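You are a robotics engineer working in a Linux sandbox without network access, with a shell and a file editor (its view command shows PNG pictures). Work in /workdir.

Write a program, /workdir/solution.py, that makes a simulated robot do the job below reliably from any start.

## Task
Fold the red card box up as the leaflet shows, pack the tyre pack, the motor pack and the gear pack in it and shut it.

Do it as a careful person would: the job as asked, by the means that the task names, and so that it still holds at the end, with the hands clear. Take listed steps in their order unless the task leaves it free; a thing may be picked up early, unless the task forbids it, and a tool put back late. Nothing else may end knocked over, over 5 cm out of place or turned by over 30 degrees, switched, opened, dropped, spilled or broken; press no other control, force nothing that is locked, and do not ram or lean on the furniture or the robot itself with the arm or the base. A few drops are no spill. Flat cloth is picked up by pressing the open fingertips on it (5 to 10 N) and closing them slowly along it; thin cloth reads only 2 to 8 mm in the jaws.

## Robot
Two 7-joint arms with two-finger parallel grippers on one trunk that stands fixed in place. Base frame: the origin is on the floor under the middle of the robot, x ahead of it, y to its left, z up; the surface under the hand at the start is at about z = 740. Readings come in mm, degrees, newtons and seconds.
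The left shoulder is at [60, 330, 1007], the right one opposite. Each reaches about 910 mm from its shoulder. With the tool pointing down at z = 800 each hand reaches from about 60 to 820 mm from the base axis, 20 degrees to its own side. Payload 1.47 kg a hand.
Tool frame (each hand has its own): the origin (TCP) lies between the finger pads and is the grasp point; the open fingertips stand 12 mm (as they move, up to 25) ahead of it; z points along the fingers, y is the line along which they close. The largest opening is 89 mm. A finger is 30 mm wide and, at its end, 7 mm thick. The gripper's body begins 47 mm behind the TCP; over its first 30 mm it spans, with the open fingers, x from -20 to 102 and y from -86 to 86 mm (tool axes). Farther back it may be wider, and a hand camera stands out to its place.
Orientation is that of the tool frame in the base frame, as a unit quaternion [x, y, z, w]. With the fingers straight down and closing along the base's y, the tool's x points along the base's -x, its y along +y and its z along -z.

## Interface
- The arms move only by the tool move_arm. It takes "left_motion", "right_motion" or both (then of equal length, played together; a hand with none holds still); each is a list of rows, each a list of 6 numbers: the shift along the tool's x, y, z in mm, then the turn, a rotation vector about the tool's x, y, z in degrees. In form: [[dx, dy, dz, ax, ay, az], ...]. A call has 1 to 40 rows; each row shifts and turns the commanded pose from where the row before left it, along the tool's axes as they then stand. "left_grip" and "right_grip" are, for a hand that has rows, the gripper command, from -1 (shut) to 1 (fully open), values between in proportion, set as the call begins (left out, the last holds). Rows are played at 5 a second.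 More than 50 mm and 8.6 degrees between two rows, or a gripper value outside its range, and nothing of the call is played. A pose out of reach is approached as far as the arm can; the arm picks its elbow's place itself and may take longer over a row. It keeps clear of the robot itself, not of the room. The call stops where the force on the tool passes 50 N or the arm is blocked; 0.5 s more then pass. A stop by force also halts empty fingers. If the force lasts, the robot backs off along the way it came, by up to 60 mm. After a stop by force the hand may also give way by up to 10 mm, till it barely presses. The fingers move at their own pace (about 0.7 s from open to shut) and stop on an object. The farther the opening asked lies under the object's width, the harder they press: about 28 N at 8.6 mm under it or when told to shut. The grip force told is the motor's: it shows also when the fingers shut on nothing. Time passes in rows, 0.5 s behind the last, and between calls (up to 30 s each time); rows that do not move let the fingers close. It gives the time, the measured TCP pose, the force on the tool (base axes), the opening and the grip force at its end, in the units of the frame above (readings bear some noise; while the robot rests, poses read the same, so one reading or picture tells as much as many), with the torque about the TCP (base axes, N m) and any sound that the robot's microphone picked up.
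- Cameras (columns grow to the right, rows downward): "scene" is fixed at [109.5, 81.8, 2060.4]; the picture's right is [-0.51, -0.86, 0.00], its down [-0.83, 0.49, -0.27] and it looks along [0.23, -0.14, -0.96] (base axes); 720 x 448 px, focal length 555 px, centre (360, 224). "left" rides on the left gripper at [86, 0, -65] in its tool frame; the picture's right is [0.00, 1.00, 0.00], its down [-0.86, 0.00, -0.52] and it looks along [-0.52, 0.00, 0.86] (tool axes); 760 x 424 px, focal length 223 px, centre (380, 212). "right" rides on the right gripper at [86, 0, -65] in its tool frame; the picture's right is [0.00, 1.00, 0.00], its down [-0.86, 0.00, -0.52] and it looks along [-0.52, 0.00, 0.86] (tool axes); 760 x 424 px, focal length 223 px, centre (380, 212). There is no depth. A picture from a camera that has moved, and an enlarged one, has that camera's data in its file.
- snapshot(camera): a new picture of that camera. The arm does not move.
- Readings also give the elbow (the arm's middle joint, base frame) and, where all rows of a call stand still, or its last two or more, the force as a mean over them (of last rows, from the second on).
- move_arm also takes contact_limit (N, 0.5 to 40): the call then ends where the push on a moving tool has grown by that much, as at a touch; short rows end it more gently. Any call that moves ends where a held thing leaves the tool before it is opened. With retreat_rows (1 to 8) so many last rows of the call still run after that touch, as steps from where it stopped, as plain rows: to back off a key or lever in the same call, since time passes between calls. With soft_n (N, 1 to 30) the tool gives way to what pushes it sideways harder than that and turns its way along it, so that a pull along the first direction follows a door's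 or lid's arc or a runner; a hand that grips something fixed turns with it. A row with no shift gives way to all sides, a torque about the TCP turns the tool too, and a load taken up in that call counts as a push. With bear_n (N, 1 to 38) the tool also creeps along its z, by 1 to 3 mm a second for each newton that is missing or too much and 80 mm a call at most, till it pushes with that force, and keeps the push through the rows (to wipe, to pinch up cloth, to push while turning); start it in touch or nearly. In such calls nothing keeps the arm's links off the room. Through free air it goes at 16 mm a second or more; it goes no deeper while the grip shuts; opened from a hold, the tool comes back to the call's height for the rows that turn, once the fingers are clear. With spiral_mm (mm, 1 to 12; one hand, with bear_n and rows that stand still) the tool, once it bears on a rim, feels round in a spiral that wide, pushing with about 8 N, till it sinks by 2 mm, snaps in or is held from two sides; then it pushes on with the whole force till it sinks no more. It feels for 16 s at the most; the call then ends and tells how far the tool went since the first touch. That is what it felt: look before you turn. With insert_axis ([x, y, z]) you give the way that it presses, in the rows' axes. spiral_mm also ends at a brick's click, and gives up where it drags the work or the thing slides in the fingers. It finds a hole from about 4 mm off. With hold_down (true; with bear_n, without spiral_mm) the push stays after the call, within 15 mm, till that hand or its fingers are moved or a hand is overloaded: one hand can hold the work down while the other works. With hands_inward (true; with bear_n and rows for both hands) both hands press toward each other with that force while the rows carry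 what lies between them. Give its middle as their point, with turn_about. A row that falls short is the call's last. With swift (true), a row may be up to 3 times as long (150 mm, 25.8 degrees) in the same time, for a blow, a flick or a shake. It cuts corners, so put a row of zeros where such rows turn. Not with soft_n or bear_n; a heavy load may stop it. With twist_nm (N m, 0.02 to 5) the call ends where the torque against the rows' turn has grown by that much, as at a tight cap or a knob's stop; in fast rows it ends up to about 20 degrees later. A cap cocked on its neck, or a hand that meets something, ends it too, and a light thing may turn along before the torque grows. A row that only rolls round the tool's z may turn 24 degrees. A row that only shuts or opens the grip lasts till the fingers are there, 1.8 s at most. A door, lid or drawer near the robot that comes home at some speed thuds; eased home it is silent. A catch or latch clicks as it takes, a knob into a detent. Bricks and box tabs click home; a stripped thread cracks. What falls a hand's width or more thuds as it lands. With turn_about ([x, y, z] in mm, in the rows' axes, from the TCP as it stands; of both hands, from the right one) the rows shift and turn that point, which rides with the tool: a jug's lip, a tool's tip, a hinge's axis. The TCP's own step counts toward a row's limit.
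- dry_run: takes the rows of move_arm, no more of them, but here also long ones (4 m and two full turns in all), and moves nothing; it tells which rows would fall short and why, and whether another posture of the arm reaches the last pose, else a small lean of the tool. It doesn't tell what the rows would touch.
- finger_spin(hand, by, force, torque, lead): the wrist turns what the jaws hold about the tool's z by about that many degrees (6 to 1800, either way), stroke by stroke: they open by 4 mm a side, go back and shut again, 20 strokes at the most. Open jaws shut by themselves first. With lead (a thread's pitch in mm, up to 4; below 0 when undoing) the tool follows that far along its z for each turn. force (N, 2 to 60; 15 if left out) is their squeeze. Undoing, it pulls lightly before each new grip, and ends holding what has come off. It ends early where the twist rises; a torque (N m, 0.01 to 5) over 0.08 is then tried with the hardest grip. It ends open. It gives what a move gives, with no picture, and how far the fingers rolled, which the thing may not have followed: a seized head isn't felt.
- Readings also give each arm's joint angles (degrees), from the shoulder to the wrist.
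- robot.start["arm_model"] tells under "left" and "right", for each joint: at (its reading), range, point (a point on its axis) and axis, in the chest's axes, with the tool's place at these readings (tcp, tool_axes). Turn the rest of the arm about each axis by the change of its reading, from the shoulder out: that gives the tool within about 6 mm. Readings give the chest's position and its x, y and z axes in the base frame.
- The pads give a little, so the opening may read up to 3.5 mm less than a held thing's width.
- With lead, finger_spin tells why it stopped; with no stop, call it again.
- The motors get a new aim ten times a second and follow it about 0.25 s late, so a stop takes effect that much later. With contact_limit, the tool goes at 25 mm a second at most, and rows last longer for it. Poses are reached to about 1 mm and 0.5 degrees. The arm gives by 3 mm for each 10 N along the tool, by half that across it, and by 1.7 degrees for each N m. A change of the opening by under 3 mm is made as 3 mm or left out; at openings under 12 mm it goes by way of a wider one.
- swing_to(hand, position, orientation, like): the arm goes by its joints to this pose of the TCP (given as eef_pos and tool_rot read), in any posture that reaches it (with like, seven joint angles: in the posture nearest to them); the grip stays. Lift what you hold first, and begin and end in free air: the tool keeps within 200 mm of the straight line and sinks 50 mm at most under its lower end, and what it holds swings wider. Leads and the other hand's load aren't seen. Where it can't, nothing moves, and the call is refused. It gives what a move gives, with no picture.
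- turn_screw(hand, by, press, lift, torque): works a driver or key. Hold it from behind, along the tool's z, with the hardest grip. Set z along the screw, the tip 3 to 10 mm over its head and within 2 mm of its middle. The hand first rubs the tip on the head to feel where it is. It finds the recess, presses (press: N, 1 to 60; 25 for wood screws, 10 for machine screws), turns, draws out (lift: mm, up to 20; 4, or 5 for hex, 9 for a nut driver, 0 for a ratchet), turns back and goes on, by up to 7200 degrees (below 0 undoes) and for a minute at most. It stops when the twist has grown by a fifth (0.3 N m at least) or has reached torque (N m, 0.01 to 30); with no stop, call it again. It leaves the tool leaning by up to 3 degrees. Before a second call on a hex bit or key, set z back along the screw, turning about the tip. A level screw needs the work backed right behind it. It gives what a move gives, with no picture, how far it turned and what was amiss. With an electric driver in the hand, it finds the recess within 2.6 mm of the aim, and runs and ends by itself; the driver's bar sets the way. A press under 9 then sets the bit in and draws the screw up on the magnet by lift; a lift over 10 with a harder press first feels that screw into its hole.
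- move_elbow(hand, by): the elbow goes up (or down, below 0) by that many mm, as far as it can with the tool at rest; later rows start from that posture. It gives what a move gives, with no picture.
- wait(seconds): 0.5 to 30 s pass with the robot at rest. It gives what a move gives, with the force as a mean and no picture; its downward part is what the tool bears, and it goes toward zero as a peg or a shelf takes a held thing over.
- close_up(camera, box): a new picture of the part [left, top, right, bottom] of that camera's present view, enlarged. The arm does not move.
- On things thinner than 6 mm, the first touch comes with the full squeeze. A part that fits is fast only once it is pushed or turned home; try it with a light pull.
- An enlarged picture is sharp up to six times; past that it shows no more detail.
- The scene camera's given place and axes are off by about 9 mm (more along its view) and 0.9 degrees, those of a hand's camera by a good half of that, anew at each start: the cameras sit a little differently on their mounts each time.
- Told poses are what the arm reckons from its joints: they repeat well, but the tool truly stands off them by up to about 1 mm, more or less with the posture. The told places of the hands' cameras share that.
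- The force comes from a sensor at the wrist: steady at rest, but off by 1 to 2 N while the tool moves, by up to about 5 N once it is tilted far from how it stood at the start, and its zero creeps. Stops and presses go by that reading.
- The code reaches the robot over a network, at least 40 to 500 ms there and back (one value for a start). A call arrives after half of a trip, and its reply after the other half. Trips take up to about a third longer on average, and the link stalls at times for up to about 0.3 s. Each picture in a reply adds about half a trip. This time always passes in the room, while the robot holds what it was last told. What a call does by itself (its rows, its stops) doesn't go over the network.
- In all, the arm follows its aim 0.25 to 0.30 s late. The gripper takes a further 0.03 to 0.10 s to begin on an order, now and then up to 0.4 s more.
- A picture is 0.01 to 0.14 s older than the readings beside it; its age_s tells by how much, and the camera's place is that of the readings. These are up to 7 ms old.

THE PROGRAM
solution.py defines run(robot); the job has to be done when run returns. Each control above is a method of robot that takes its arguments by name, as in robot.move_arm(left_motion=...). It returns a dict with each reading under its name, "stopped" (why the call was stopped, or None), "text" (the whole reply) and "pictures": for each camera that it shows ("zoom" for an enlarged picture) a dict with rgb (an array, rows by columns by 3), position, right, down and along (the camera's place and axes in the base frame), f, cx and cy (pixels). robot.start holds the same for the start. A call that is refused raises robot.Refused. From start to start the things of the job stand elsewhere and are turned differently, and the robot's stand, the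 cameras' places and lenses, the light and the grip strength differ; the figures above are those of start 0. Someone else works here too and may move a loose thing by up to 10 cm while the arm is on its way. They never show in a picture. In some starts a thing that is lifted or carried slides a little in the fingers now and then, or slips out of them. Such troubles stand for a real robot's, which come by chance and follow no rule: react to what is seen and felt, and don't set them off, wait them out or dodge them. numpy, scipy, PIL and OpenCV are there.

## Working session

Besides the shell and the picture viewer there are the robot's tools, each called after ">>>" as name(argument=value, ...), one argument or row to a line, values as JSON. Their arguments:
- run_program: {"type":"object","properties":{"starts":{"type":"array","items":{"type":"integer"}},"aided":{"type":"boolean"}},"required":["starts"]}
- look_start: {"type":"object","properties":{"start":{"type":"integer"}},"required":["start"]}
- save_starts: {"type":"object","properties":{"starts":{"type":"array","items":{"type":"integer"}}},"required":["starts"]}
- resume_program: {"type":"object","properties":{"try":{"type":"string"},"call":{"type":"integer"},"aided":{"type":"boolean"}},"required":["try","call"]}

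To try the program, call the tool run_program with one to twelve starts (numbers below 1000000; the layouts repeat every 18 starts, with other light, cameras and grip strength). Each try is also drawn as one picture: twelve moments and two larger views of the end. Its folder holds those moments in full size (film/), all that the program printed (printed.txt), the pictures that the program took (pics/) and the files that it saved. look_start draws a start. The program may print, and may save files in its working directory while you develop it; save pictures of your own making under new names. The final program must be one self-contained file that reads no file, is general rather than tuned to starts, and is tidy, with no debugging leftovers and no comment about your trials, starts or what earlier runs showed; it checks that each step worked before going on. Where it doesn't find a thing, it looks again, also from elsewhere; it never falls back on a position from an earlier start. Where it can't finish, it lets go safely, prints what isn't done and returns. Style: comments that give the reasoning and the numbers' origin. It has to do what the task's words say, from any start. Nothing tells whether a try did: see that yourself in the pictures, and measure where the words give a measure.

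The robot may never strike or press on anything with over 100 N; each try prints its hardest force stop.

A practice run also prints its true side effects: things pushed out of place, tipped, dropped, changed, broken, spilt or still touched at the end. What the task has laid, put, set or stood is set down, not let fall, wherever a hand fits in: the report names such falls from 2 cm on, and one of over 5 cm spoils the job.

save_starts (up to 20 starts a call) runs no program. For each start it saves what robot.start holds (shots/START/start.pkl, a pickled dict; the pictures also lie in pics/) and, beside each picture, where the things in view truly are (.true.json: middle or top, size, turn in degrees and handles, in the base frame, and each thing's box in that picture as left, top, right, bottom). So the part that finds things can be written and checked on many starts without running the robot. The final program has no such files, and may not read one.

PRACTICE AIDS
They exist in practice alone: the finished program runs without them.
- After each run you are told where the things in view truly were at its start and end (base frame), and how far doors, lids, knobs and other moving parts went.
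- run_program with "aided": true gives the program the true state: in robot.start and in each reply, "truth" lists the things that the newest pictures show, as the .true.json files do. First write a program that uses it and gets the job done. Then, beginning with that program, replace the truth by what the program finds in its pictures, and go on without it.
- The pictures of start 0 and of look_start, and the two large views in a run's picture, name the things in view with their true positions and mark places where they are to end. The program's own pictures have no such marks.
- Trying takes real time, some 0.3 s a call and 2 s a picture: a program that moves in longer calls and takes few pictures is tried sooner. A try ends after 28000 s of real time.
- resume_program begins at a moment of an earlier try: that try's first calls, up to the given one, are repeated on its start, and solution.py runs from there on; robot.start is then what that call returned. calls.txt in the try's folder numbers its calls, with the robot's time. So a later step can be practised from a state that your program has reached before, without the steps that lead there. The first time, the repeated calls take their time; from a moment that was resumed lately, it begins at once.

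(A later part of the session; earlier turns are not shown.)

View /workdir/runs/058_start11792/film.png

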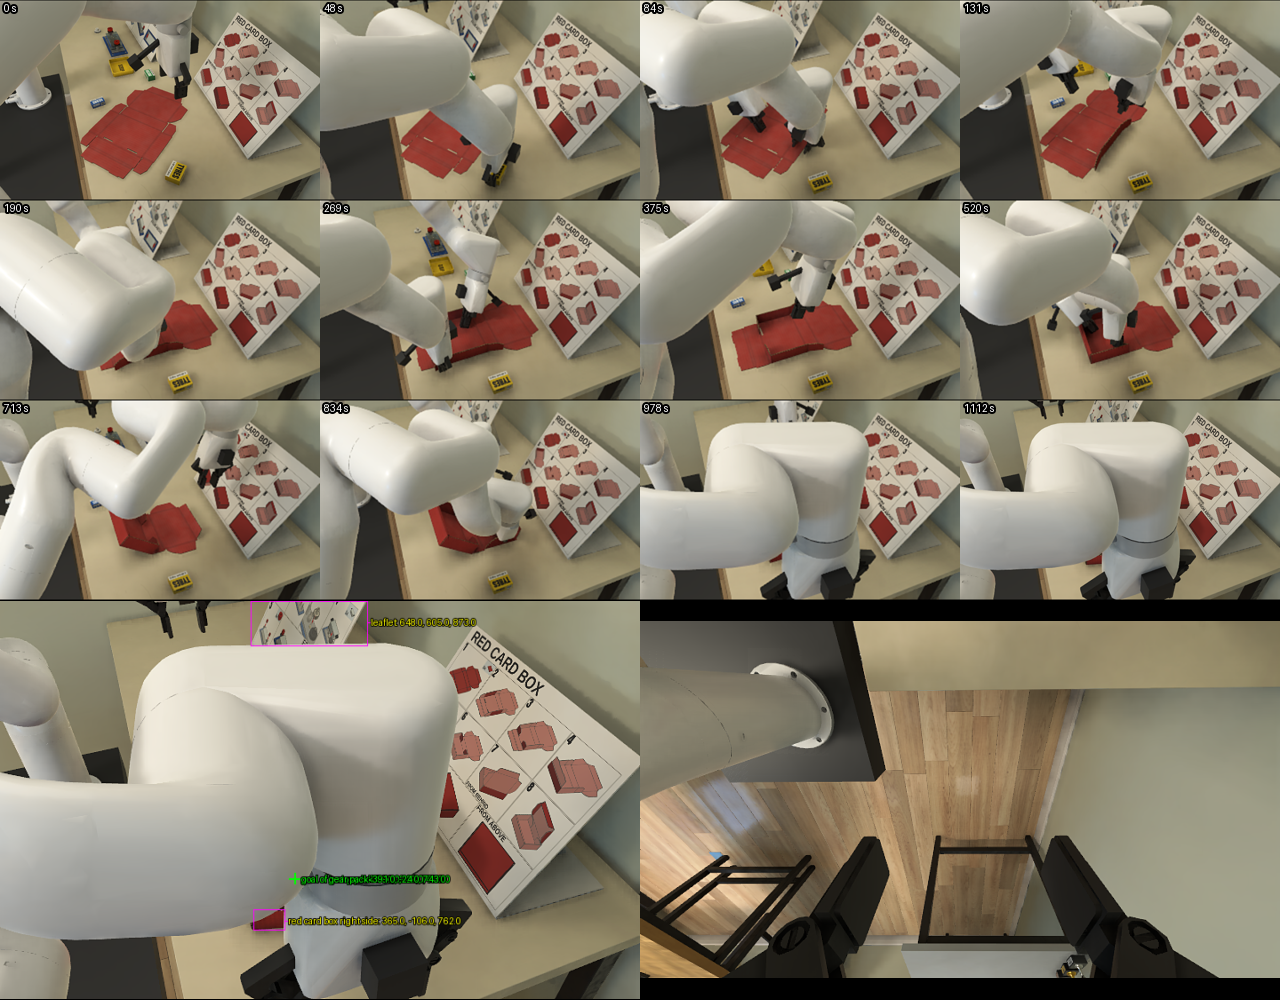

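View /workdir/runs/058_start16521/film.png

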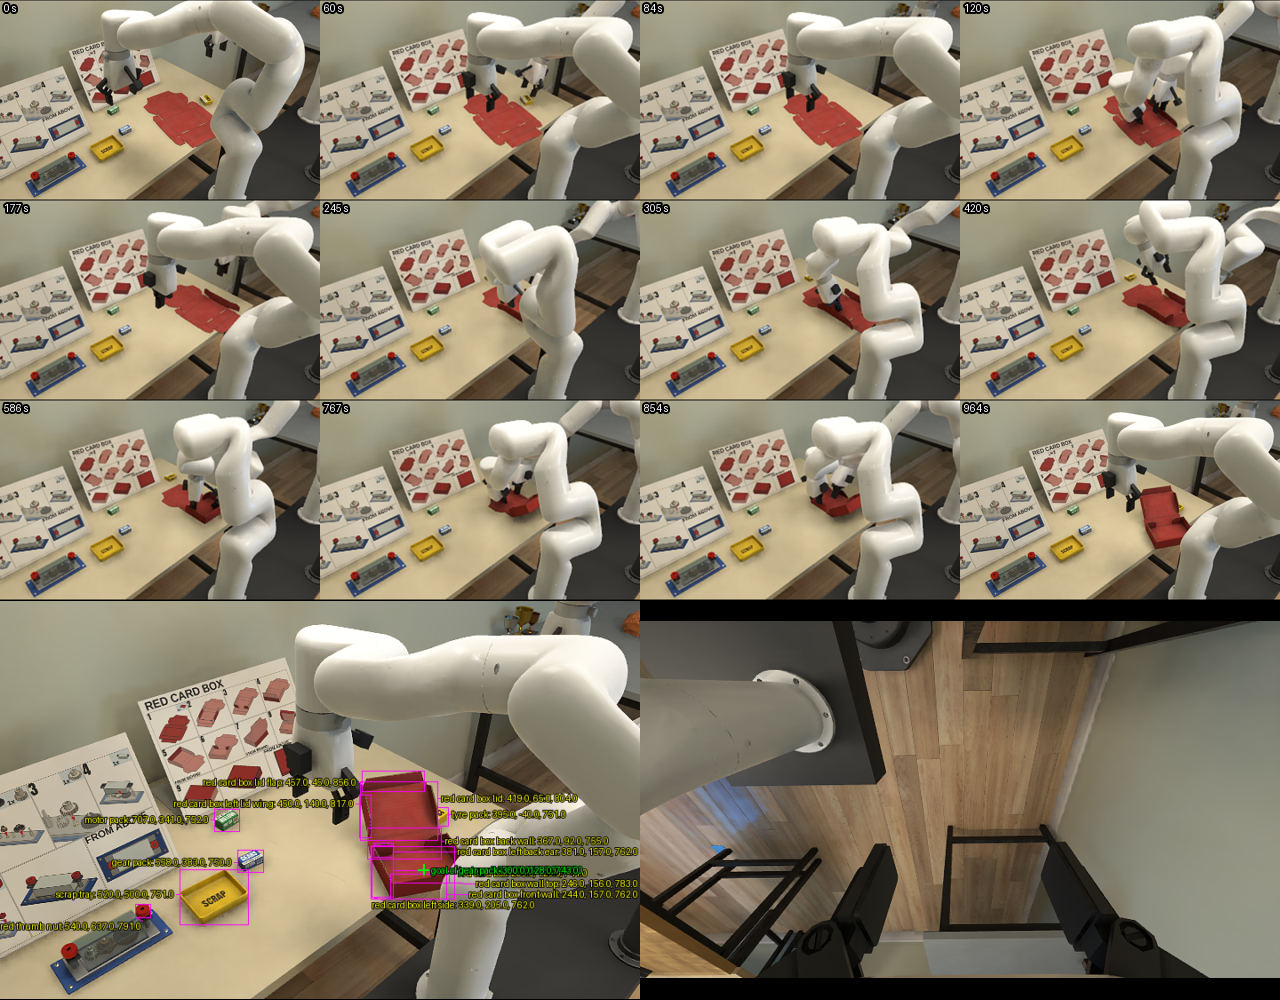

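```bash
cd /workdir; tail -75 runs/058_start16521/calls.txt | cut -c1-220; ls runs/058_start16521/pics | tail -30
```

```text
350 814.8 s move_arm
351 816.0 s move_arm
352 817.9 s move_arm
353 819.2 s move_arm
354 821.8 s move_arm
355 823.6 s move_arm
356 825.0 s move_arm
357 826.8 s move_arm
358 828.2 s move_arm
359 829.8 s move_arm
360 832.4 s move_arm
361 834.5 s move_arm
362 837.1 s move_arm
363 838.9 s move_arm
364 843.7 s move_arm
365 854.5 s wait
366 857.2 s move_arm
367 858.6 s move_arm
368 860.0 s move_arm
369 862.6 s move_arm
370 865.6 s swing_to
371 868.5 s swing_to
372 870.7 s move_arm
373 871.0 s snapshot
374 873.3 s swing_to
375 873.6 s snapshot
376 875.6 s swing_to
377 878.8 s swing_to
378 879.1 s snapshot
379 881.6 s move_arm
380 884.6 s move_arm
381 886.6 s move_arm
382 889.2 s move_arm
383 891.0 s move_arm
384 892.2 s move_arm
385 893.8 s move_arm
386 896.0 s swing_to
387 898.2 s move_arm
388 898.5 s snapshot
389 900.8 s swing_to
390 901.1 s snapshot
391 903.1 s swing_to
392 908.1 s swing_to
393 909.7 s move_arm
394 910.0 s snapshot
395 912.2 s move_arm
396 918.0 s move_arm
397 920.0 s move_arm
398 921.4 s move_arm
399 925.1 s move_arm
400 926.4 s move_arm
401 927.8 s move_arm
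402 929.0 s move_arm
403 930.8 s move_arm
404 932.0 s move_arm
405 933.2 s move_arm
406 936.1 s move_arm
407 937.9 s move_arm
408 939.7 s move_arm
409 941.7 s swing_to
410 943.5 s move_arm
411 943.8 s snapshot
412 946.1 s swing_to
413 946.3 s snapshot
414 948.3 s swing_to
415 950.6 s swing_to
416 950.9 s snapshot
417 953.3 s swing_to
418 953.6 s snapshot
419 955.7 s swing_to
420 958.7 s swing_to
421 959.0 s snapshot
422 962.1 s swing_to
423 962.3 s snapshot
424 964.4 s swing_to
388_right.json
388_right.png
390_right.json
390_right.png
398_left.json
398_left.png
424_left.json
424_left.png
426_left.json
426_left.png
429_right.json
429_right.png
439_right.json
439_right.png
442_right.json
442_right.png
446_right.json
446_right.png
463_right.json
463_right.png
465_right.json
465_right.png
469_left.json
469_left.png
471_left.json
471_left.png
474_right.json
474_right.png
476_right.json
476_right.png
```

```bash
cd /workdir; cat src/a_base.py src/c_arms.py src/d_moves.py
```

```text
"""Fold the red card box as its leaflet shows, pack the three packs and shut it.

Units are mm, degrees and newtons. The box frame has its origin on the table under
the middle of the box's floor, x toward its right side and y toward its lid.

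Folded card springs back to about 0.5 of the angle it was bent to, and to 0.6 of it
when it is held there for ten seconds. So each panel is bent well past its place
and held, while the other hand pins the blank to the table. The hand cameras find
the box before every step and check the step afterwards.
"""
from collections import namedtuple
from itertools import cycle, product, starmap

import cv2
import numpy as np
from numpy.linalg import norm
from scipy.optimize import least_squares
from scipy.spatial.transform import Rotation

TABLE = 740.0    # height of the table top, from the robot's description
OPEN = 88.8      # the jaws' largest opening, as it reads
CLEAR = 190      # TCP height that passes over the half-open lid (140 mm)
SET_TIME = 10    # seconds for which a bent crease is held


class GiveUp(Exception):
    """The job cannot go on; the text says why."""


class Failed(Exception):
    """One try at a step went wrong; the step may be tried again."""


# ------------------------------------------------------------------ geometry

def vec(*values):
    return np.array(values, float)


def sin(angle):
    return np.sin(np.radians(angle))


def cos(angle):
    return np.cos(np.radians(angle))


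def wrap(angle, period=360):
    return (angle + period / 2) % period - period / 2


def heading(angle):
    return vec(cos(angle), sin(angle), 0)


def turn(rotation_vector):
    return cv2.Rodrigues(np.radians(np.asarray(rotation_vector, float)))[0]


def rotation_vector(matrix):
    return Rotation.from_matrix(matrix).as_rotvec(degrees=True)


X, Y, UP = np.eye(3)

# Where a hand's camera points, as a heading in the frame of the side worked on.
OUTWARD, BACK, INWARD, FRONT = 0, 90, 180, 270


def fingertip(gap=0.0, finger=0):
    """A pad's end (finger = +-1), or the point between both, in the tool frame.

    The fingers swing on 55 mm links, so their tips stand from 12 mm (open) to
    25 mm (nearly shut) ahead of the TCP.
    """
    return vec(0, finger * gap / 2, np.sqrt(55 ** 2 - (gap / 2 - 9) ** 2) - 29.8)


class Pose(namedtuple("Pose", "position axes")):
    """A tool pose in the base frame."""

    def moved(self, shift):
        return Pose(self.position + shift, self.axes)

    def drawn_back(self, distance):
        return self.moved(-distance * self.axes[:, 2])


class Frame:
    """Axes on the table. With side = -1 they are mirrored in x, so that one
    description of a move serves the right and the left half of the box."""

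    def __init__(self, x, y, yaw, side=1):
        self.origin = vec(x, y, TABLE)
        self.mirror = vec(1, side, 1)
        self.axes = turn(yaw * UP) * vec(side, 1, 1)

    def point(self, local):
        return self.origin + np.asarray(local, float) @ self.axes.T

    def local(self, point):
        return (point - self.origin) @ self.axes

    def pose(self, point, camera, lean=(0, 0), at=fingertip()):
        """The pose that puts the tool's point `at` on `point`, fingers down, with
        the camera toward a heading and the wrist leaning by (x, y) degrees."""
        upright = np.column_stack([heading(camera), heading(camera - 90), -UP])
        axes = self.axes @ turn((-lean[1], lean[0], 0)) @ upright * self.mirror
        return Pose(self.point(point) - axes @ (at * self.mirror), axes)

    def view(self, eye, camera, slant=0):
        """The pose that puts the hand's camera, told to ride at (86, 0, -65), at `eye`.
        The fingers hide the picture's lower part; a lean of 16 degrees centres the rest
        on the point below the camera, and `slant` turns it from there toward the fingers."""
        lean = (slant - 16) * heading(camera)
        return self.pose(eye, camera, lean, at=vec(86, 0, -65))

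    def touched(self, pose, at):
        """Where the tool's point `at` is in this frame."""
        return self.local(pose.position + pose.axes @ (at * self.mirror))


# ---------------------------------------------------------------------- arms

class Chain:
    """An arm's kinematics, to choose postures well inside the joints' ranges."""

    def __init__(self, start, hand):
        model = start["arm_model"][hand]
        chest, origin = np.array(start["chest axes"]).T, np.array(start["chest position"])
        self.zero, self.limits = np.array(model["at"]), np.array(model["range"])
        self.points = np.array(model["point"]) @ chest.T + origin
        self.axes = np.array(model["axis"]) @ chest.T
        self.axes /= norm(self.axes, axis=1)[:, None]
        self.tool = Pose(chest @ model["tcp"] + origin, chest @ np.array(model["tool_axes"]).T)

    def forward(self, joints):
        """The tool's pose, and each joint's point and axis."""
        rotation, shift, points, axes = np.eye(3), np.zeros(3), [], []
        for point, axis, angle in zip(self.points, self.axes, joints - self.zero):
            points.append(rotation @ point + shift)
            axes.append(rotation @ axis)
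            rotation = rotation @ turn(axis * angle)
            shift = points[-1] - rotation @ point
        tool = Pose(rotation @ self.tool.position + shift, rotation @ self.tool.axes)
        return tool, np.array(points), np.array(axes)

    def solve(self, pose, swivel):
        """Joint angles for a pose with the third joint fixed, or None. Damped Newton
        steps from an elbow-up posture; a turn of one radian counts as 200 mm."""
        joints, free = vec(35, 25, swivel, 110, 0, 50, 0), [0, 1, 3, 4, 5, 6]
        for _ in range(60):
            tool, points, axes = self.forward(joints)
            twist = np.radians(rotation_vector(pose.axes @ tool.axes.T))
            error = np.r_[pose.position - tool.position, 200 * twist]
            if norm(error) < 0.1:
                return wrap(joints)
            jacobian = np.c_[np.cross(axes, tool.position - points), 200 * axes].T[:, free]
            step = np.linalg.solve(jacobian.T @ jacobian + 25 * np.eye(6), jacobian.T @ error)
            step = np.degrees(step)
            joints[free] += step * min(1, 15 / np.abs(step[:5]).max())
        return None

    def posture(self, pose):
        """(margin, joints): the posture with the most room to any joint's limit.
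        Room beyond 25 degrees is not worth turning the elbow out for."""
        best = (-np.inf, None)
        for swivel in (0, 20, -20, 40, -40):
            joints = self.solve(pose, swivel)
            if joints is not None:
                room = np.minimum(joints - self.limits[:, 0], self.limits[:, 1] - joints).min()
                margin = min(room, 25) - 0.05 * abs(swivel)
                if margin > best[0]:
                    best = (margin, joints)
                if room > 23:
                    break
        return best

    def follows(self, poses):
        """How many of the poses the arm can pass through before a joint nears its limit,
        or the wrist would have to unwind by a full turn."""
        roll = None
        for count, pose in enumerate(poses):
            margin, joints = self.posture(pose)
            if margin < 12 or (roll is not None and abs(joints[6] - roll) > 90):
                return count
            roll = joints[6]
        return len(poses)


class Arm:
    """One arm, moved to absolute poses. `aim` follows the pose last commanded,
    from which the tool stands off under load."""

    STIFF_ACROSS = 1.45    # N/mm, measured at the fingertips

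    def __init__(self, robot, hand):
        self.robot, self.hand = robot, hand
        self.side = 1 if hand == "right" else -1
        self.chain = Chain(robot.start, hand)
        self.camera = Camera()
        self.clicks = 0
        self.read(robot.start)
        self.aim = self.pose
        self.pressing = False

    def read(self, reply):
        self.reply = reply
        self.clicks += str(reply.get("heard")).count("click")
        axes = Rotation.from_quat(reply[self.hand + "_tool_rot"]).as_matrix()
        self.pose = Pose(vec(*reply[self.hand + "_eef_pos"]), axes)
        self.force = vec(*reply[self.hand + "_ft_force"])
        self.gap = reply[self.hand + "_finger_gap"]
        self.joints = vec(*reply[self.hand + "_joint angles"])

    def snapshot(self):
        return View(self.robot.snapshot(camera=self.hand)["pictures"][self.hand], self.camera)

    def margin(self, *poses):
        return min(self.chain.posture(pose)[0] for pose in poses)

    def swing(self, pose):
        """Go through free air by the joints, into a posture with room to work."""
        joints = self.chain.posture(pose)[1]
        if joints is None:
            raise Failed(f"the {self.hand} hand cannot reach its place")
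        try:
            self.read(self.robot.swing_to(
                hand=self.hand, position=pose.position.tolist(), like=joints.tolist(),
                orientation=Rotation.from_matrix(pose.axes).as_quat().tolist()))
        except self.robot.Refused as refusal:
            raise Failed(f"the {self.hand} arm cannot swing there: {refusal}")
        self.aim = pose
        if self.reply["stopped"] or norm(self.pose.position - pose.position) > 5:
            self.aim = self.pose
            raise Failed(f"the {self.hand} arm was stopped on its way")

    def play(self, poses, gap=None, **options):
        """One call of move_arm through the poses; returns why it stopped, if so."""
        rows = []
        for pose in poses:
            shift = (pose.position - self.aim.position) @ self.aim.axes
            rows.append(np.r_[shift, rotation_vector(self.aim.axes.T @ pose.axes)].tolist())
            self.aim = pose
        options[self.hand + "_motion"] = rows
        if gap is not None:
            options[self.hand + "_grip"] = float(np.clip(2 * gap / OPEN - 1, -1, 1))
        self.read(self.robot.move_arm(**options))
        if self.reply["stopped"]:
            self.aim = self.pose
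        return self.reply["stopped"]

    def split(self, way, step, angle):
        """Poses along straight lines, at most `step` mm and `angle` degrees apart."""
        poses, last = [], self.aim
        for goal in [way] if isinstance(way, Pose) else way:
            shift, twist = goal.position - last.position, rotation_vector(last.axes.T @ goal.axes)
            count = int(max(norm(shift) / step, norm(twist) / angle) + 0.999) or 1
            poses += [Pose(last.position + shift * part, last.axes @ turn(twist * part))
                      for part in np.arange(1, count + 1) / count]
            last = goal
        return poses

    def move(self, way, gap=None, step=40, angle=8.3, still=1, holding=False):
        """Go to a pose or through several; `still` rows at the end let the arm and
        the fingers settle, and make the force reading a mean. With `holding`, the
        move fails if the jaws lose what they hold. Rows stay under the robot's limits
        of 50 mm and 8.6 degrees, and calls under its 40 rows."""
        poses = self.split(way, step, angle)
        poses += poses[-1:] * still
        while poses:
            batch, poses = poses[:40], poses[40:]
            stopped = self.play(batch, gap)
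            if stopped and "left the tool" in stopped and not holding:
                # Card that springs out from between the pads ends the call: go on.
                nearest = np.argmin([norm(p.position - self.aim.position) for p in batch])
                poses = self.split(batch[min(nearest + 1, len(batch) - 1):], step, angle) + poses
            elif stopped:
                raise Failed(f"the {self.hand} hand was stopped: {stopped}")
        if norm(self.pose.position - self.aim.position) > 30:    # more than 45 N would bend it
            self.aim = self.pose
            raise Failed(f"the {self.hand} hand fell short of its aim")

    def grip(self, gap):
        self.move(self.aim, gap=gap, still=3)

    def wait(self, seconds):
        self.read(self.robot.wait(seconds=seconds))

    def push(self, way, limit, step=5):
        """Move till the force has grown by `limit`; tells whether it did."""
        poses = self.split(way, step, 8)
        return bool(self.play(poses + poses[-1:] * 2, contact_limit=limit))

    def touch(self, depth, force=2):
        """Sink by up to `depth` till the tool meets something; tells whether it did."""
        return self.push(self.aim.moved(-depth * UP), force, 2)

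    def press(self, force):
        """Keep pushing straight down on what lies just below, till this hand moves again.
        A leaning tool gives unevenly, so it is shifted till it no longer drags the box."""
        zero, sideways = self.force, np.zeros(3)
        self.pressing = True
        for _ in range(3):
            # 1.7 N/mm is a little over the stiffness, so the shift does not overshoot.
            self.play([self.aim.moved(sideways / 1.7)] * 6, bear_n=force, hold_down=True,
                      insert_axis=(-UP @ self.aim.axes).tolist())
            sideways = (self.force - zero) * (1, 1, 0)
            if norm(sideways) < 2.5:
                break
        if (self.force - zero)[2] < force / 2:
            raise Failed(f"the {self.hand} hand found nothing to press on")

    def rise(self, height):
        """Take off any push, then go straight up till the TCP is at this height."""
        if self.pressing:    # the robot has moved the aim by itself: take it up afresh
            self.pressing = False
            self.play([self.aim.moved(30 * UP)] * 3)
            self.aim = self.pose
        if self.aim.position[2] < TABLE + height:
            self.move(self.aim.moved((TABLE + height - self.aim.position[2]) * UP))

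    def hover(self, pose):
        """Come to stand over a pose, above all that is on the table."""
        self.rise(CLEAR)
        self.swing(pose.moved(max(0, TABLE + CLEAR - pose.position[2]) * UP))

    def rest(self):
        """Wait at the arm's own side, out of the other hand's way and view."""
        pose = Frame(340, 0, -90, self.side).pose((380, 0, 260), INWARD)
        if norm(self.aim.position - pose.position) > 20:
            self.hover(pose)


# ------------------------------------------------- the hands' moves on the card

class Edge:
    """A flat panel as the hand that folds it meets it: a point on its crease, the
    heading from there to its free edge, and the distance to that edge."""

    GAP = 34    # with a lean of 10 degrees the idle finger is 6 mm up, clear of the card

    def __init__(self, frame, crease, away, length, camera):
        self.frame, self.crease, self.away = frame, vec(*crease, 0), heading(away)
        self.length, self.camera = length, camera
        outer = np.sign(heading(camera - 90) @ self.away)
        self.pad = fingertip(self.GAP, outer)
        self.nail = fingertip() - 5 * outer * Y    # the shut tips' side toward the crease

    def pose(self, out, up, lean=10, at=None):
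        point = self.crease + out * self.away + up * UP
        return self.frame.pose(point, self.camera, lean * self.away, self.pad if at is None else at)

    def start(self):
        return self.pose(self.length + 6, 6)

    def place(self, arm):
        """How far out from the crease and how high the working pad is."""
        point = self.frame.touched(arm.pose, self.pad) - self.crease
        return point @ self.away, point[2]


def lift_edge(arm, edge):
    """Stand a flat panel up. No finger fits under it, so the outer finger's rubber
    pad is pushed against its cut edge and carries it round by friction. That leaves
    it some 25 degrees up; a second pass gets the tip well under it and pushes on."""
    length, away = edge.length, edge.frame.axes @ edge.away
    arm.move(edge.start(), gap=edge.GAP)
    zero = arm.force
    if not arm.touch(12):
        raise Failed("no table was felt beside the panel")
    level, raised = edge.place(arm)[1] - 0.5, False
    for push in (11, 11, 13, 13, 15, 15):    # the crease resists with about 5 N
        out, up = length - push / 1.6, level - 0.7
        arm.move(edge.pose(length + 6, level), step=5)
        for _ in range(4):
            arm.move(edge.pose(out, up), step=5, still=2)
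            force = arm.force - zero
            under = edge.place(arm)[0] < length - 7    # the tip has slid beneath the panel
            if force @ away > push - 1.5 or under:
                break
            out -= min(6, (push - force @ away) / arm.STIFF_ACROSS)
            up += np.clip((force[2] - 2.5) / 5, -1, 0.5)    # keep the tip down on the table
        # Up along the edge's own arc; the push eases as the panel's spring takes over.
        radius = edge.place(arm)[0]
        arm.move([edge.pose(radius * cos(a) + (out - radius) * min(1, (75 - a) / 35),
                            up + 0.95 * radius * sin(a)) for a in range(7, 50, 7)], step=8, still=2)
        carried = (arm.force - zero) @ away > 1.5    # the raised panel pushes back
        if carried and (raised or under):
            # On to 6 or 8 mm past the crease, which bends the panel a little over square.
            arm.push([edge.pose(0, 0.68 * length), edge.pose(-0.2 * length, 0.68 * length)], 14)
            arm.move([edge.pose(length / 2, length + 12), edge.pose(length + 27, length + 12)],
                     step=12)
            return
        raised = carried
        arm.move([edge.pose(length + 8, 0.7 * length), edge.start()], step=12, still=0)
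    raise Failed("the panel's edge slid off the pad")


def overbend(arm, edge, angle, lean):
    """Push a half-raised panel over to an angle with the shut tips, and hold it.
    They come from outside its edge, bear 7 mm inside it, and ease it back at the end."""
    def behind(a, radius):
        return edge.pose(radius * cos(a) + CARD / 2 * sin(a),
                         CARD / 2 + radius * sin(a) - CARD / 2 * cos(a), lean, edge.nail)

    length = edge.length
    arm.move(edge.pose(length + 27, length + 12), gap=0, still=2)
    approach = [behind(25, length + 9), behind(33, length - 2), behind(45, length - 5)]
    sweep = [behind(a, length - 7) for a in (*range(60, angle - 9, 10), angle - 5, angle)]
    arm.move(approach + sweep, step=10)
    arm.wait(SET_TIME)
    arm.move([behind(a, length - 5) for a in range(angle - 20, 69, -20)]
             + [edge.pose(30, 90, lean, edge.nail)], still=0)


def ear_grip(frame, end, side_angle, angle):
    """The pose that holds the front (end = -1) or back ear at a fold angle, 33 mm from
    its crease and 24 mm up: there the 30 mm wide fingers clear the side wall."""
    slant = 90 - side_angle
    point = turn((0, slant, 0)) @ vec(-33 * sin(angle), end * (EAR_Y + 33 * cos(angle)), 24)
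    camera = FRONT - angle if end < 0 else BACK + angle
    return frame.pose(point + (HALF_X, 0, CARD / 2), camera, (slant, 0))


def pinch_card(arm, pose, gap):
    """Come down over a single thickness of card and shut the jaws on it."""
    arm.move(pose.drawn_back(45), gap=gap, still=2)
    if arm.push(pose, 6):
        raise Failed("a finger came down on the card's edge")
    arm.grip(0)
    if not 1.5 < arm.gap < 5:
        raise Failed(f"the jaws read {arm.gap} mm where the card should be")


def let_go_card(arm):
    arm.grip(25)
    arm.move(arm.aim.drawn_back(60), still=0)


def wall_grip(box, side, lean, camera=FRONT, lift=0):
    """The pose that holds a side wall by its middle, the tips 17 mm over the floor. The box
    may be tipped onto its back crease ("floor" above 0) or its front crease, and the hand
    tips with it."""
    tilt, slant = box["floor"], 90 - box[SIDE_NAME[side] + " side"]
    pivot = vec(0, np.sign(tilt) * HALF_Y, CARD / 2)
    point = vec(HALF_X + 17 * sin(slant), 8, CARD / 2 + 17)
    point = pivot + turn((-tilt, 0, 0)) @ (point - pivot) + lift * UP
    return box.frame(side).pose(point, camera, (0, lean + tilt))


def front_pose(frame, y, z, gap, finger, lean):
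    """A pad (-1 the front one, 1 the rear one) at (y, z) on the box's middle line."""
    return frame.pose((0, y, z), INWARD, (0, -lean), fingertip(gap, finger))


def raise_front(arm, frame):
    """Slide the front finger under the slightly raised front panels and stand them up.
    It bears 72 mm out along their 89 mm, so that all three creases give; the jaws are wide
    and the hand leans, which keeps the rear finger above the card."""
    def under(a):
        return front_pose(frame, -HALF_Y - 72 * cos(a) - 2 * sin(a),
                          CARD / 2 + 72 * sin(a) - 2 * cos(a), 70, -1, 35)

    arm.move([front_pose(frame, y, z, 70, -1, 35) for y, z in ((-165, 90), (-160, 6), (-136, 6))],
             gap=70, still=0)
    arm.move([under(a) for a in range(10, 96, 5)], step=10)
    arm.wait(SET_TIME)
    arm.move([under(a) for a in range(80, 39, -10)] + [front_pose(frame, -150, 60, 70, -1, 35)],
             step=20, still=0)


def roll_front(arm, frame):
    """Roll the inner wall over the ears and press its tabs into the floor's slots.

    The rear fingertip pushes the panels over and down while the front finger comes
    to lie against the outer wall. The jaws then close by steps as the hand rights
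    itself, which folds the inner wall flat against the ears. The tip's way is an arc
    round the wall's top, at y = -62 and z = 43; the finished wall is 9 mm thick.
    """
    arm.clicks = 0
    arm.move([front_pose(frame, y, z, 46, 1, 47) for y, z in ((-150, 75), (-135, 55))], gap=46)
    arm.move([front_pose(frame, y, z, 46, 1, 47) for y, z in
              ((-110, 62), (-90, 70), (-68, 73), (-52, 70), (-40, 62), (-32, 49))], step=6)
    # The last two steps open a little and slide down, to press next to the tabs.
    for gap, lean, y, z in ((41, 40, -62, 15), (35, 33, -62, 15), (29, 27, -62, 15),
                            (23, 20, -62, 15), (27, 14, -63, 10), (27, 0, -63, 5)):
        arm.move(front_pose(frame, y, z, gap, -1, lean), gap=gap, step=6, angle=3, still=2)
    arm.move(front_pose(frame, -63, 5, 9, -1, 0), gap=0, step=6, still=3)
    for lean in (5, 10, 0, -5, 5, 10, 0):    # rocking brings the tabs over their slots
        if arm.clicks >= TABS:
            break
        arm.move(front_pose(frame, -63, 5, 9, -1, lean), angle=3, still=2)
    arm.move(front_pose(frame, -63, 5, 9, -1, 0), angle=3)
    arm.grip(40)
    if arm.clicks < TABS:
        raise Failed("the tabs were not heard to click")


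class Hold(namedtuple("Hold", "arm camera lean")):
    """A way to hold a pack: the arm, its camera's heading in the pack's frame, and how
    far its wrist leans away from the camera's side."""

    def pose(self, pack, bottom=0, tilt=0):
        """The pose with the pads 13 mm down on the pack's ends."""
        lean = -(self.lean + tilt) * heading(self.camera)
        point = (0, pack.aside, bottom + pack.size[2] - 13)
        return pack.frame().pose(point, self.camera, lean, fingertip(pack.size[0]))

    def has(self, pack):
        return abs(self.arm.gap - pack.size[0] + 1.5) < 4    # the pads give by up to 3.5 mm
```

```bash
cd /workdir; cat mont.py; ls runs/058_start11792/pics | grep png | tail -24; tail -110 runs/058_start11792/calls.txt | awk '{printf "%s %s %s; ", $1,$2,$4}'; python3 - <<'E'
from PIL import Image, ImageDraw
def sheet(run, names, out, cols=3):
    ims=[Image.open(f'runs/{run}/pics/{n}.png').resize((570,318)) for n in names]
    rows=(len(ims)+cols-1)//cols
    S=Image.new('RGB',(570*cols,318*rows))
    for i,(im,n) in enumerate(zip(ims,names)):
        ImageDraw.Draw(im).text((5,5),n,fill=(255,255,0)); S.paste(im,(570*(i%cols),318*(i//cols)))
    S.save(out)
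sheet('058_start16521',['429_right','439_right','442_right','446_right','463_right','465_right','469_left','471_left','474_right'],'pics/a.png')
E
```

```text
import sys
from PIL import Image, ImageDraw
def mont(files,out,cols=2,scale=1.0,label=True):
    ims=[Image.open(f).convert('RGB') for f in files]
    ims=[i.resize((int(i.width*scale),int(i.height*scale)),Image.LANCZOS) for i in ims]
    w=max(i.width for i in ims);h=max(i.height for i in ims)
    rows=(len(ims)+cols-1)//cols
    W=Image.new('RGB',(w*cols,h*rows))
    for k,i in enumerate(ims):
        if label: ImageDraw.Draw(i).text((3,3),files[k].split('/')[-1][:-4],fill=(255,255,0),stroke_width=1,stroke_fill=(0,0,0))
        W.paste(i,((k%cols)*w,(k//cols)*h))
    W.save(out)
if __name__=='__main__':
    mont(sys.argv[4:],sys.argv[1],int(sys.argv[2]),float(sys.argv[3]))
354_right.png
361_right.png
387_right.png
389_right.png
396_left.png
422_left.png
425_left.png
428_right.png
438_right.png
440_right.png
444_right.png
462_right.png
464_right.png
468_left.png
477_left.png
479_left.png
483_left.png
501_left.png
503_left.png
507_left.png
509_left.png
517_left.png
525_left.png
533_left.png
373 880.8 snapshot; 374 883.0 swing_to; 375 885.5 swing_to; 376 885.8 snapshot; 377 887.6 move_arm; 378 890.8 move_arm; 379 892.8 move_arm; 380 895.5 move_arm; 381 897.4 move_arm; 382 898.9 move_arm; 383 900.7 move_arm; 384 902.9 swing_to; 385 905.1 move_arm; 386 905.4 snapshot; 387 907.9 swing_to; 388 908.2 snapshot; 389 910.3 swing_to; 390 915.9 swing_to; 391 917.6 move_arm; 392 917.9 snapshot; 393 920.3 move_arm; 394 926.1 move_arm; 395 928.2 move_arm; 396 929.3 move_arm; 397 930.6 move_arm; 398 931.7 move_arm; 399 933.2 move_arm; 400 934.5 move_arm; 401 936.3 move_arm; 402 937.6 move_arm; 403 938.9 move_arm; 404 941.6 move_arm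; 405 943.5 move_arm; 406 945.3 move_arm; 407 949.9 swing_to; 408 951.7 move_arm; 409 952.1 snapshot; 410 954.5 swing_to; 411 954.8 snapshot; 412 957.8 swing_to; 413 962.1 swing_to; 414 963.8 move_arm; 415 964.1 snapshot; 416 966.4 move_arm; 417 972.3 move_arm; 418 974.4 move_arm; 419 976.5 move_arm; 420 978.4 move_arm; 421 981.2 swing_to; 422 983.1 move_arm; 423 983.4 snapshot; 424 986.7 swing_to; 425 987.1 snapshot; 426 989.2 swing_to; 427 992.4 swing_to; 428 994.0 move_arm; 429 994.3 snapshot; 430 996.7 move_arm; 431 1002.5 move_arm; 432 1004.6 move_arm; 433 1005.7 move_arm; 434 1009.7 move_arm; 435 1010.8 move_arm; 436 1012.3 move_arm; 437 1014.4 move_arm; 438 1016.5 move_arm; 439 1017.8 move_arm; 440 1019.1 move_arm; 441 1020.4 move_arm; 442 1022.3 move_arm; 443 1024.2 move_arm; 444 1027.8 swing_to; 445 1029.9 move_arm; 446 1030.2 snapshot; 447 1032.8 swing_to; 448 1033.1 snapshot; 449 1035.2 swing_to; 450 1038.3 swing_to; 451 1040.0 move_arm; 452 1040.3 snapshot; 453 1042.3 move_arm; 454 1042.6 snapshot; 455 1045.4 move_arm; 456 1051.3 move_arm; 457 1053.4 move_arm; 458 1055.3 move_arm; 459 1057.8 move_arm; 460 1059.0 swing_to; 461 1061.0 move_arm; 462 1061.4 snapshot; 463 1064.0 move_arm; 464 1069.8 move_arm; 465 1072.5 move_arm; 466 1074.4 move_arm; 467 1077.0 move_arm; 468 1081.6 swing_to; 469 1083.7 move_arm; 470 1084.0 snapshot; 471 1086.3 move_arm; 472 1089.3 move_arm; 473 1091.0 move_arm; 474 1093.5 move_arm; 475 1098.4 swing_to; 476 1100.4 move_arm; 477 1100.8 snapshot; 478 1103.1 move_arm; 479 1106.5 move_arm; 480 1108.2 move_arm; 481 1110.0 move_arm; 482 1112.0 swing_to; 
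```

View /workdir/pics/a.png

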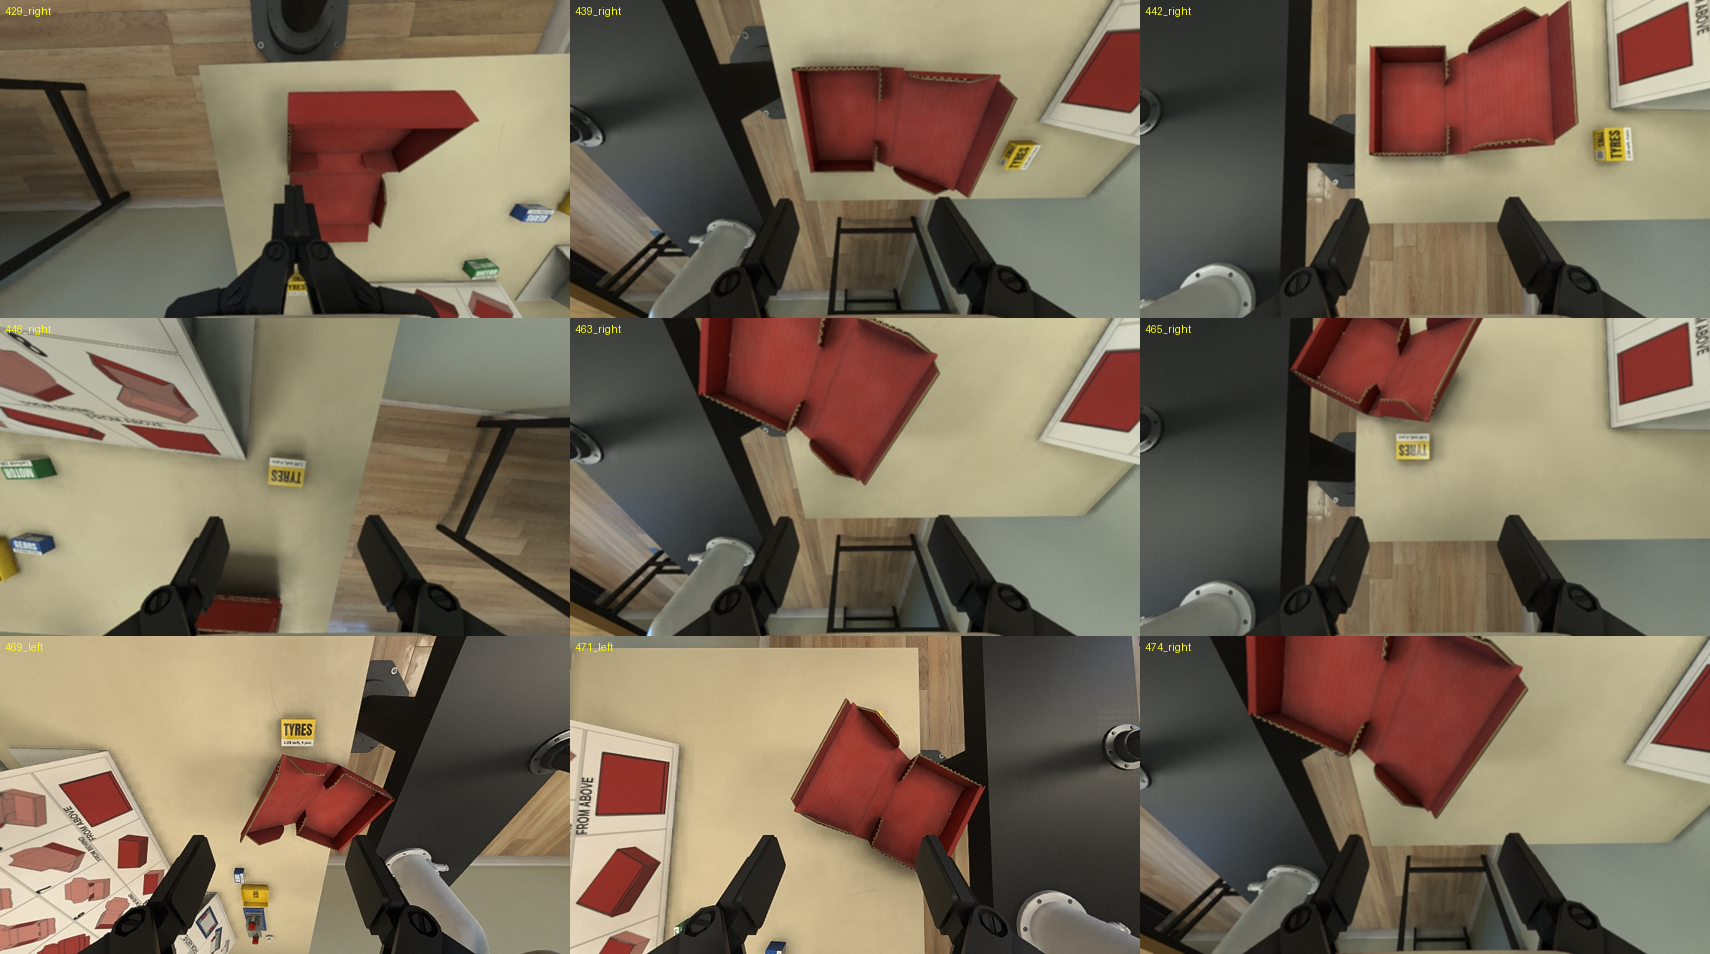

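```bash
cd /workdir; P=runs/058_start11792/pics; python3 mont.py pics/a.png 3 0.75 $P/462_right.png $P/464_right.png $P/468_left.png $P/477_left.png $P/479_left.png $P/483_left.png $P/501_left.png $P/503_left.png $P/507_left.png $P/509_left.png $P/517_left.png $P/525_left.png; cat runs/058_start16521/pics/446_right.json
```

```text
{"position": [807.8, -68.6, 1013.5], "right": [0.1061, -0.9944, 0.0001], "down": [-0.9551, -0.1019, 0.2784], "along": [-0.2769, -0.0296, -0.9604], "f": 223.4, "cx": 380.0, "cy": 212.0, "age_s": 0.093}
```

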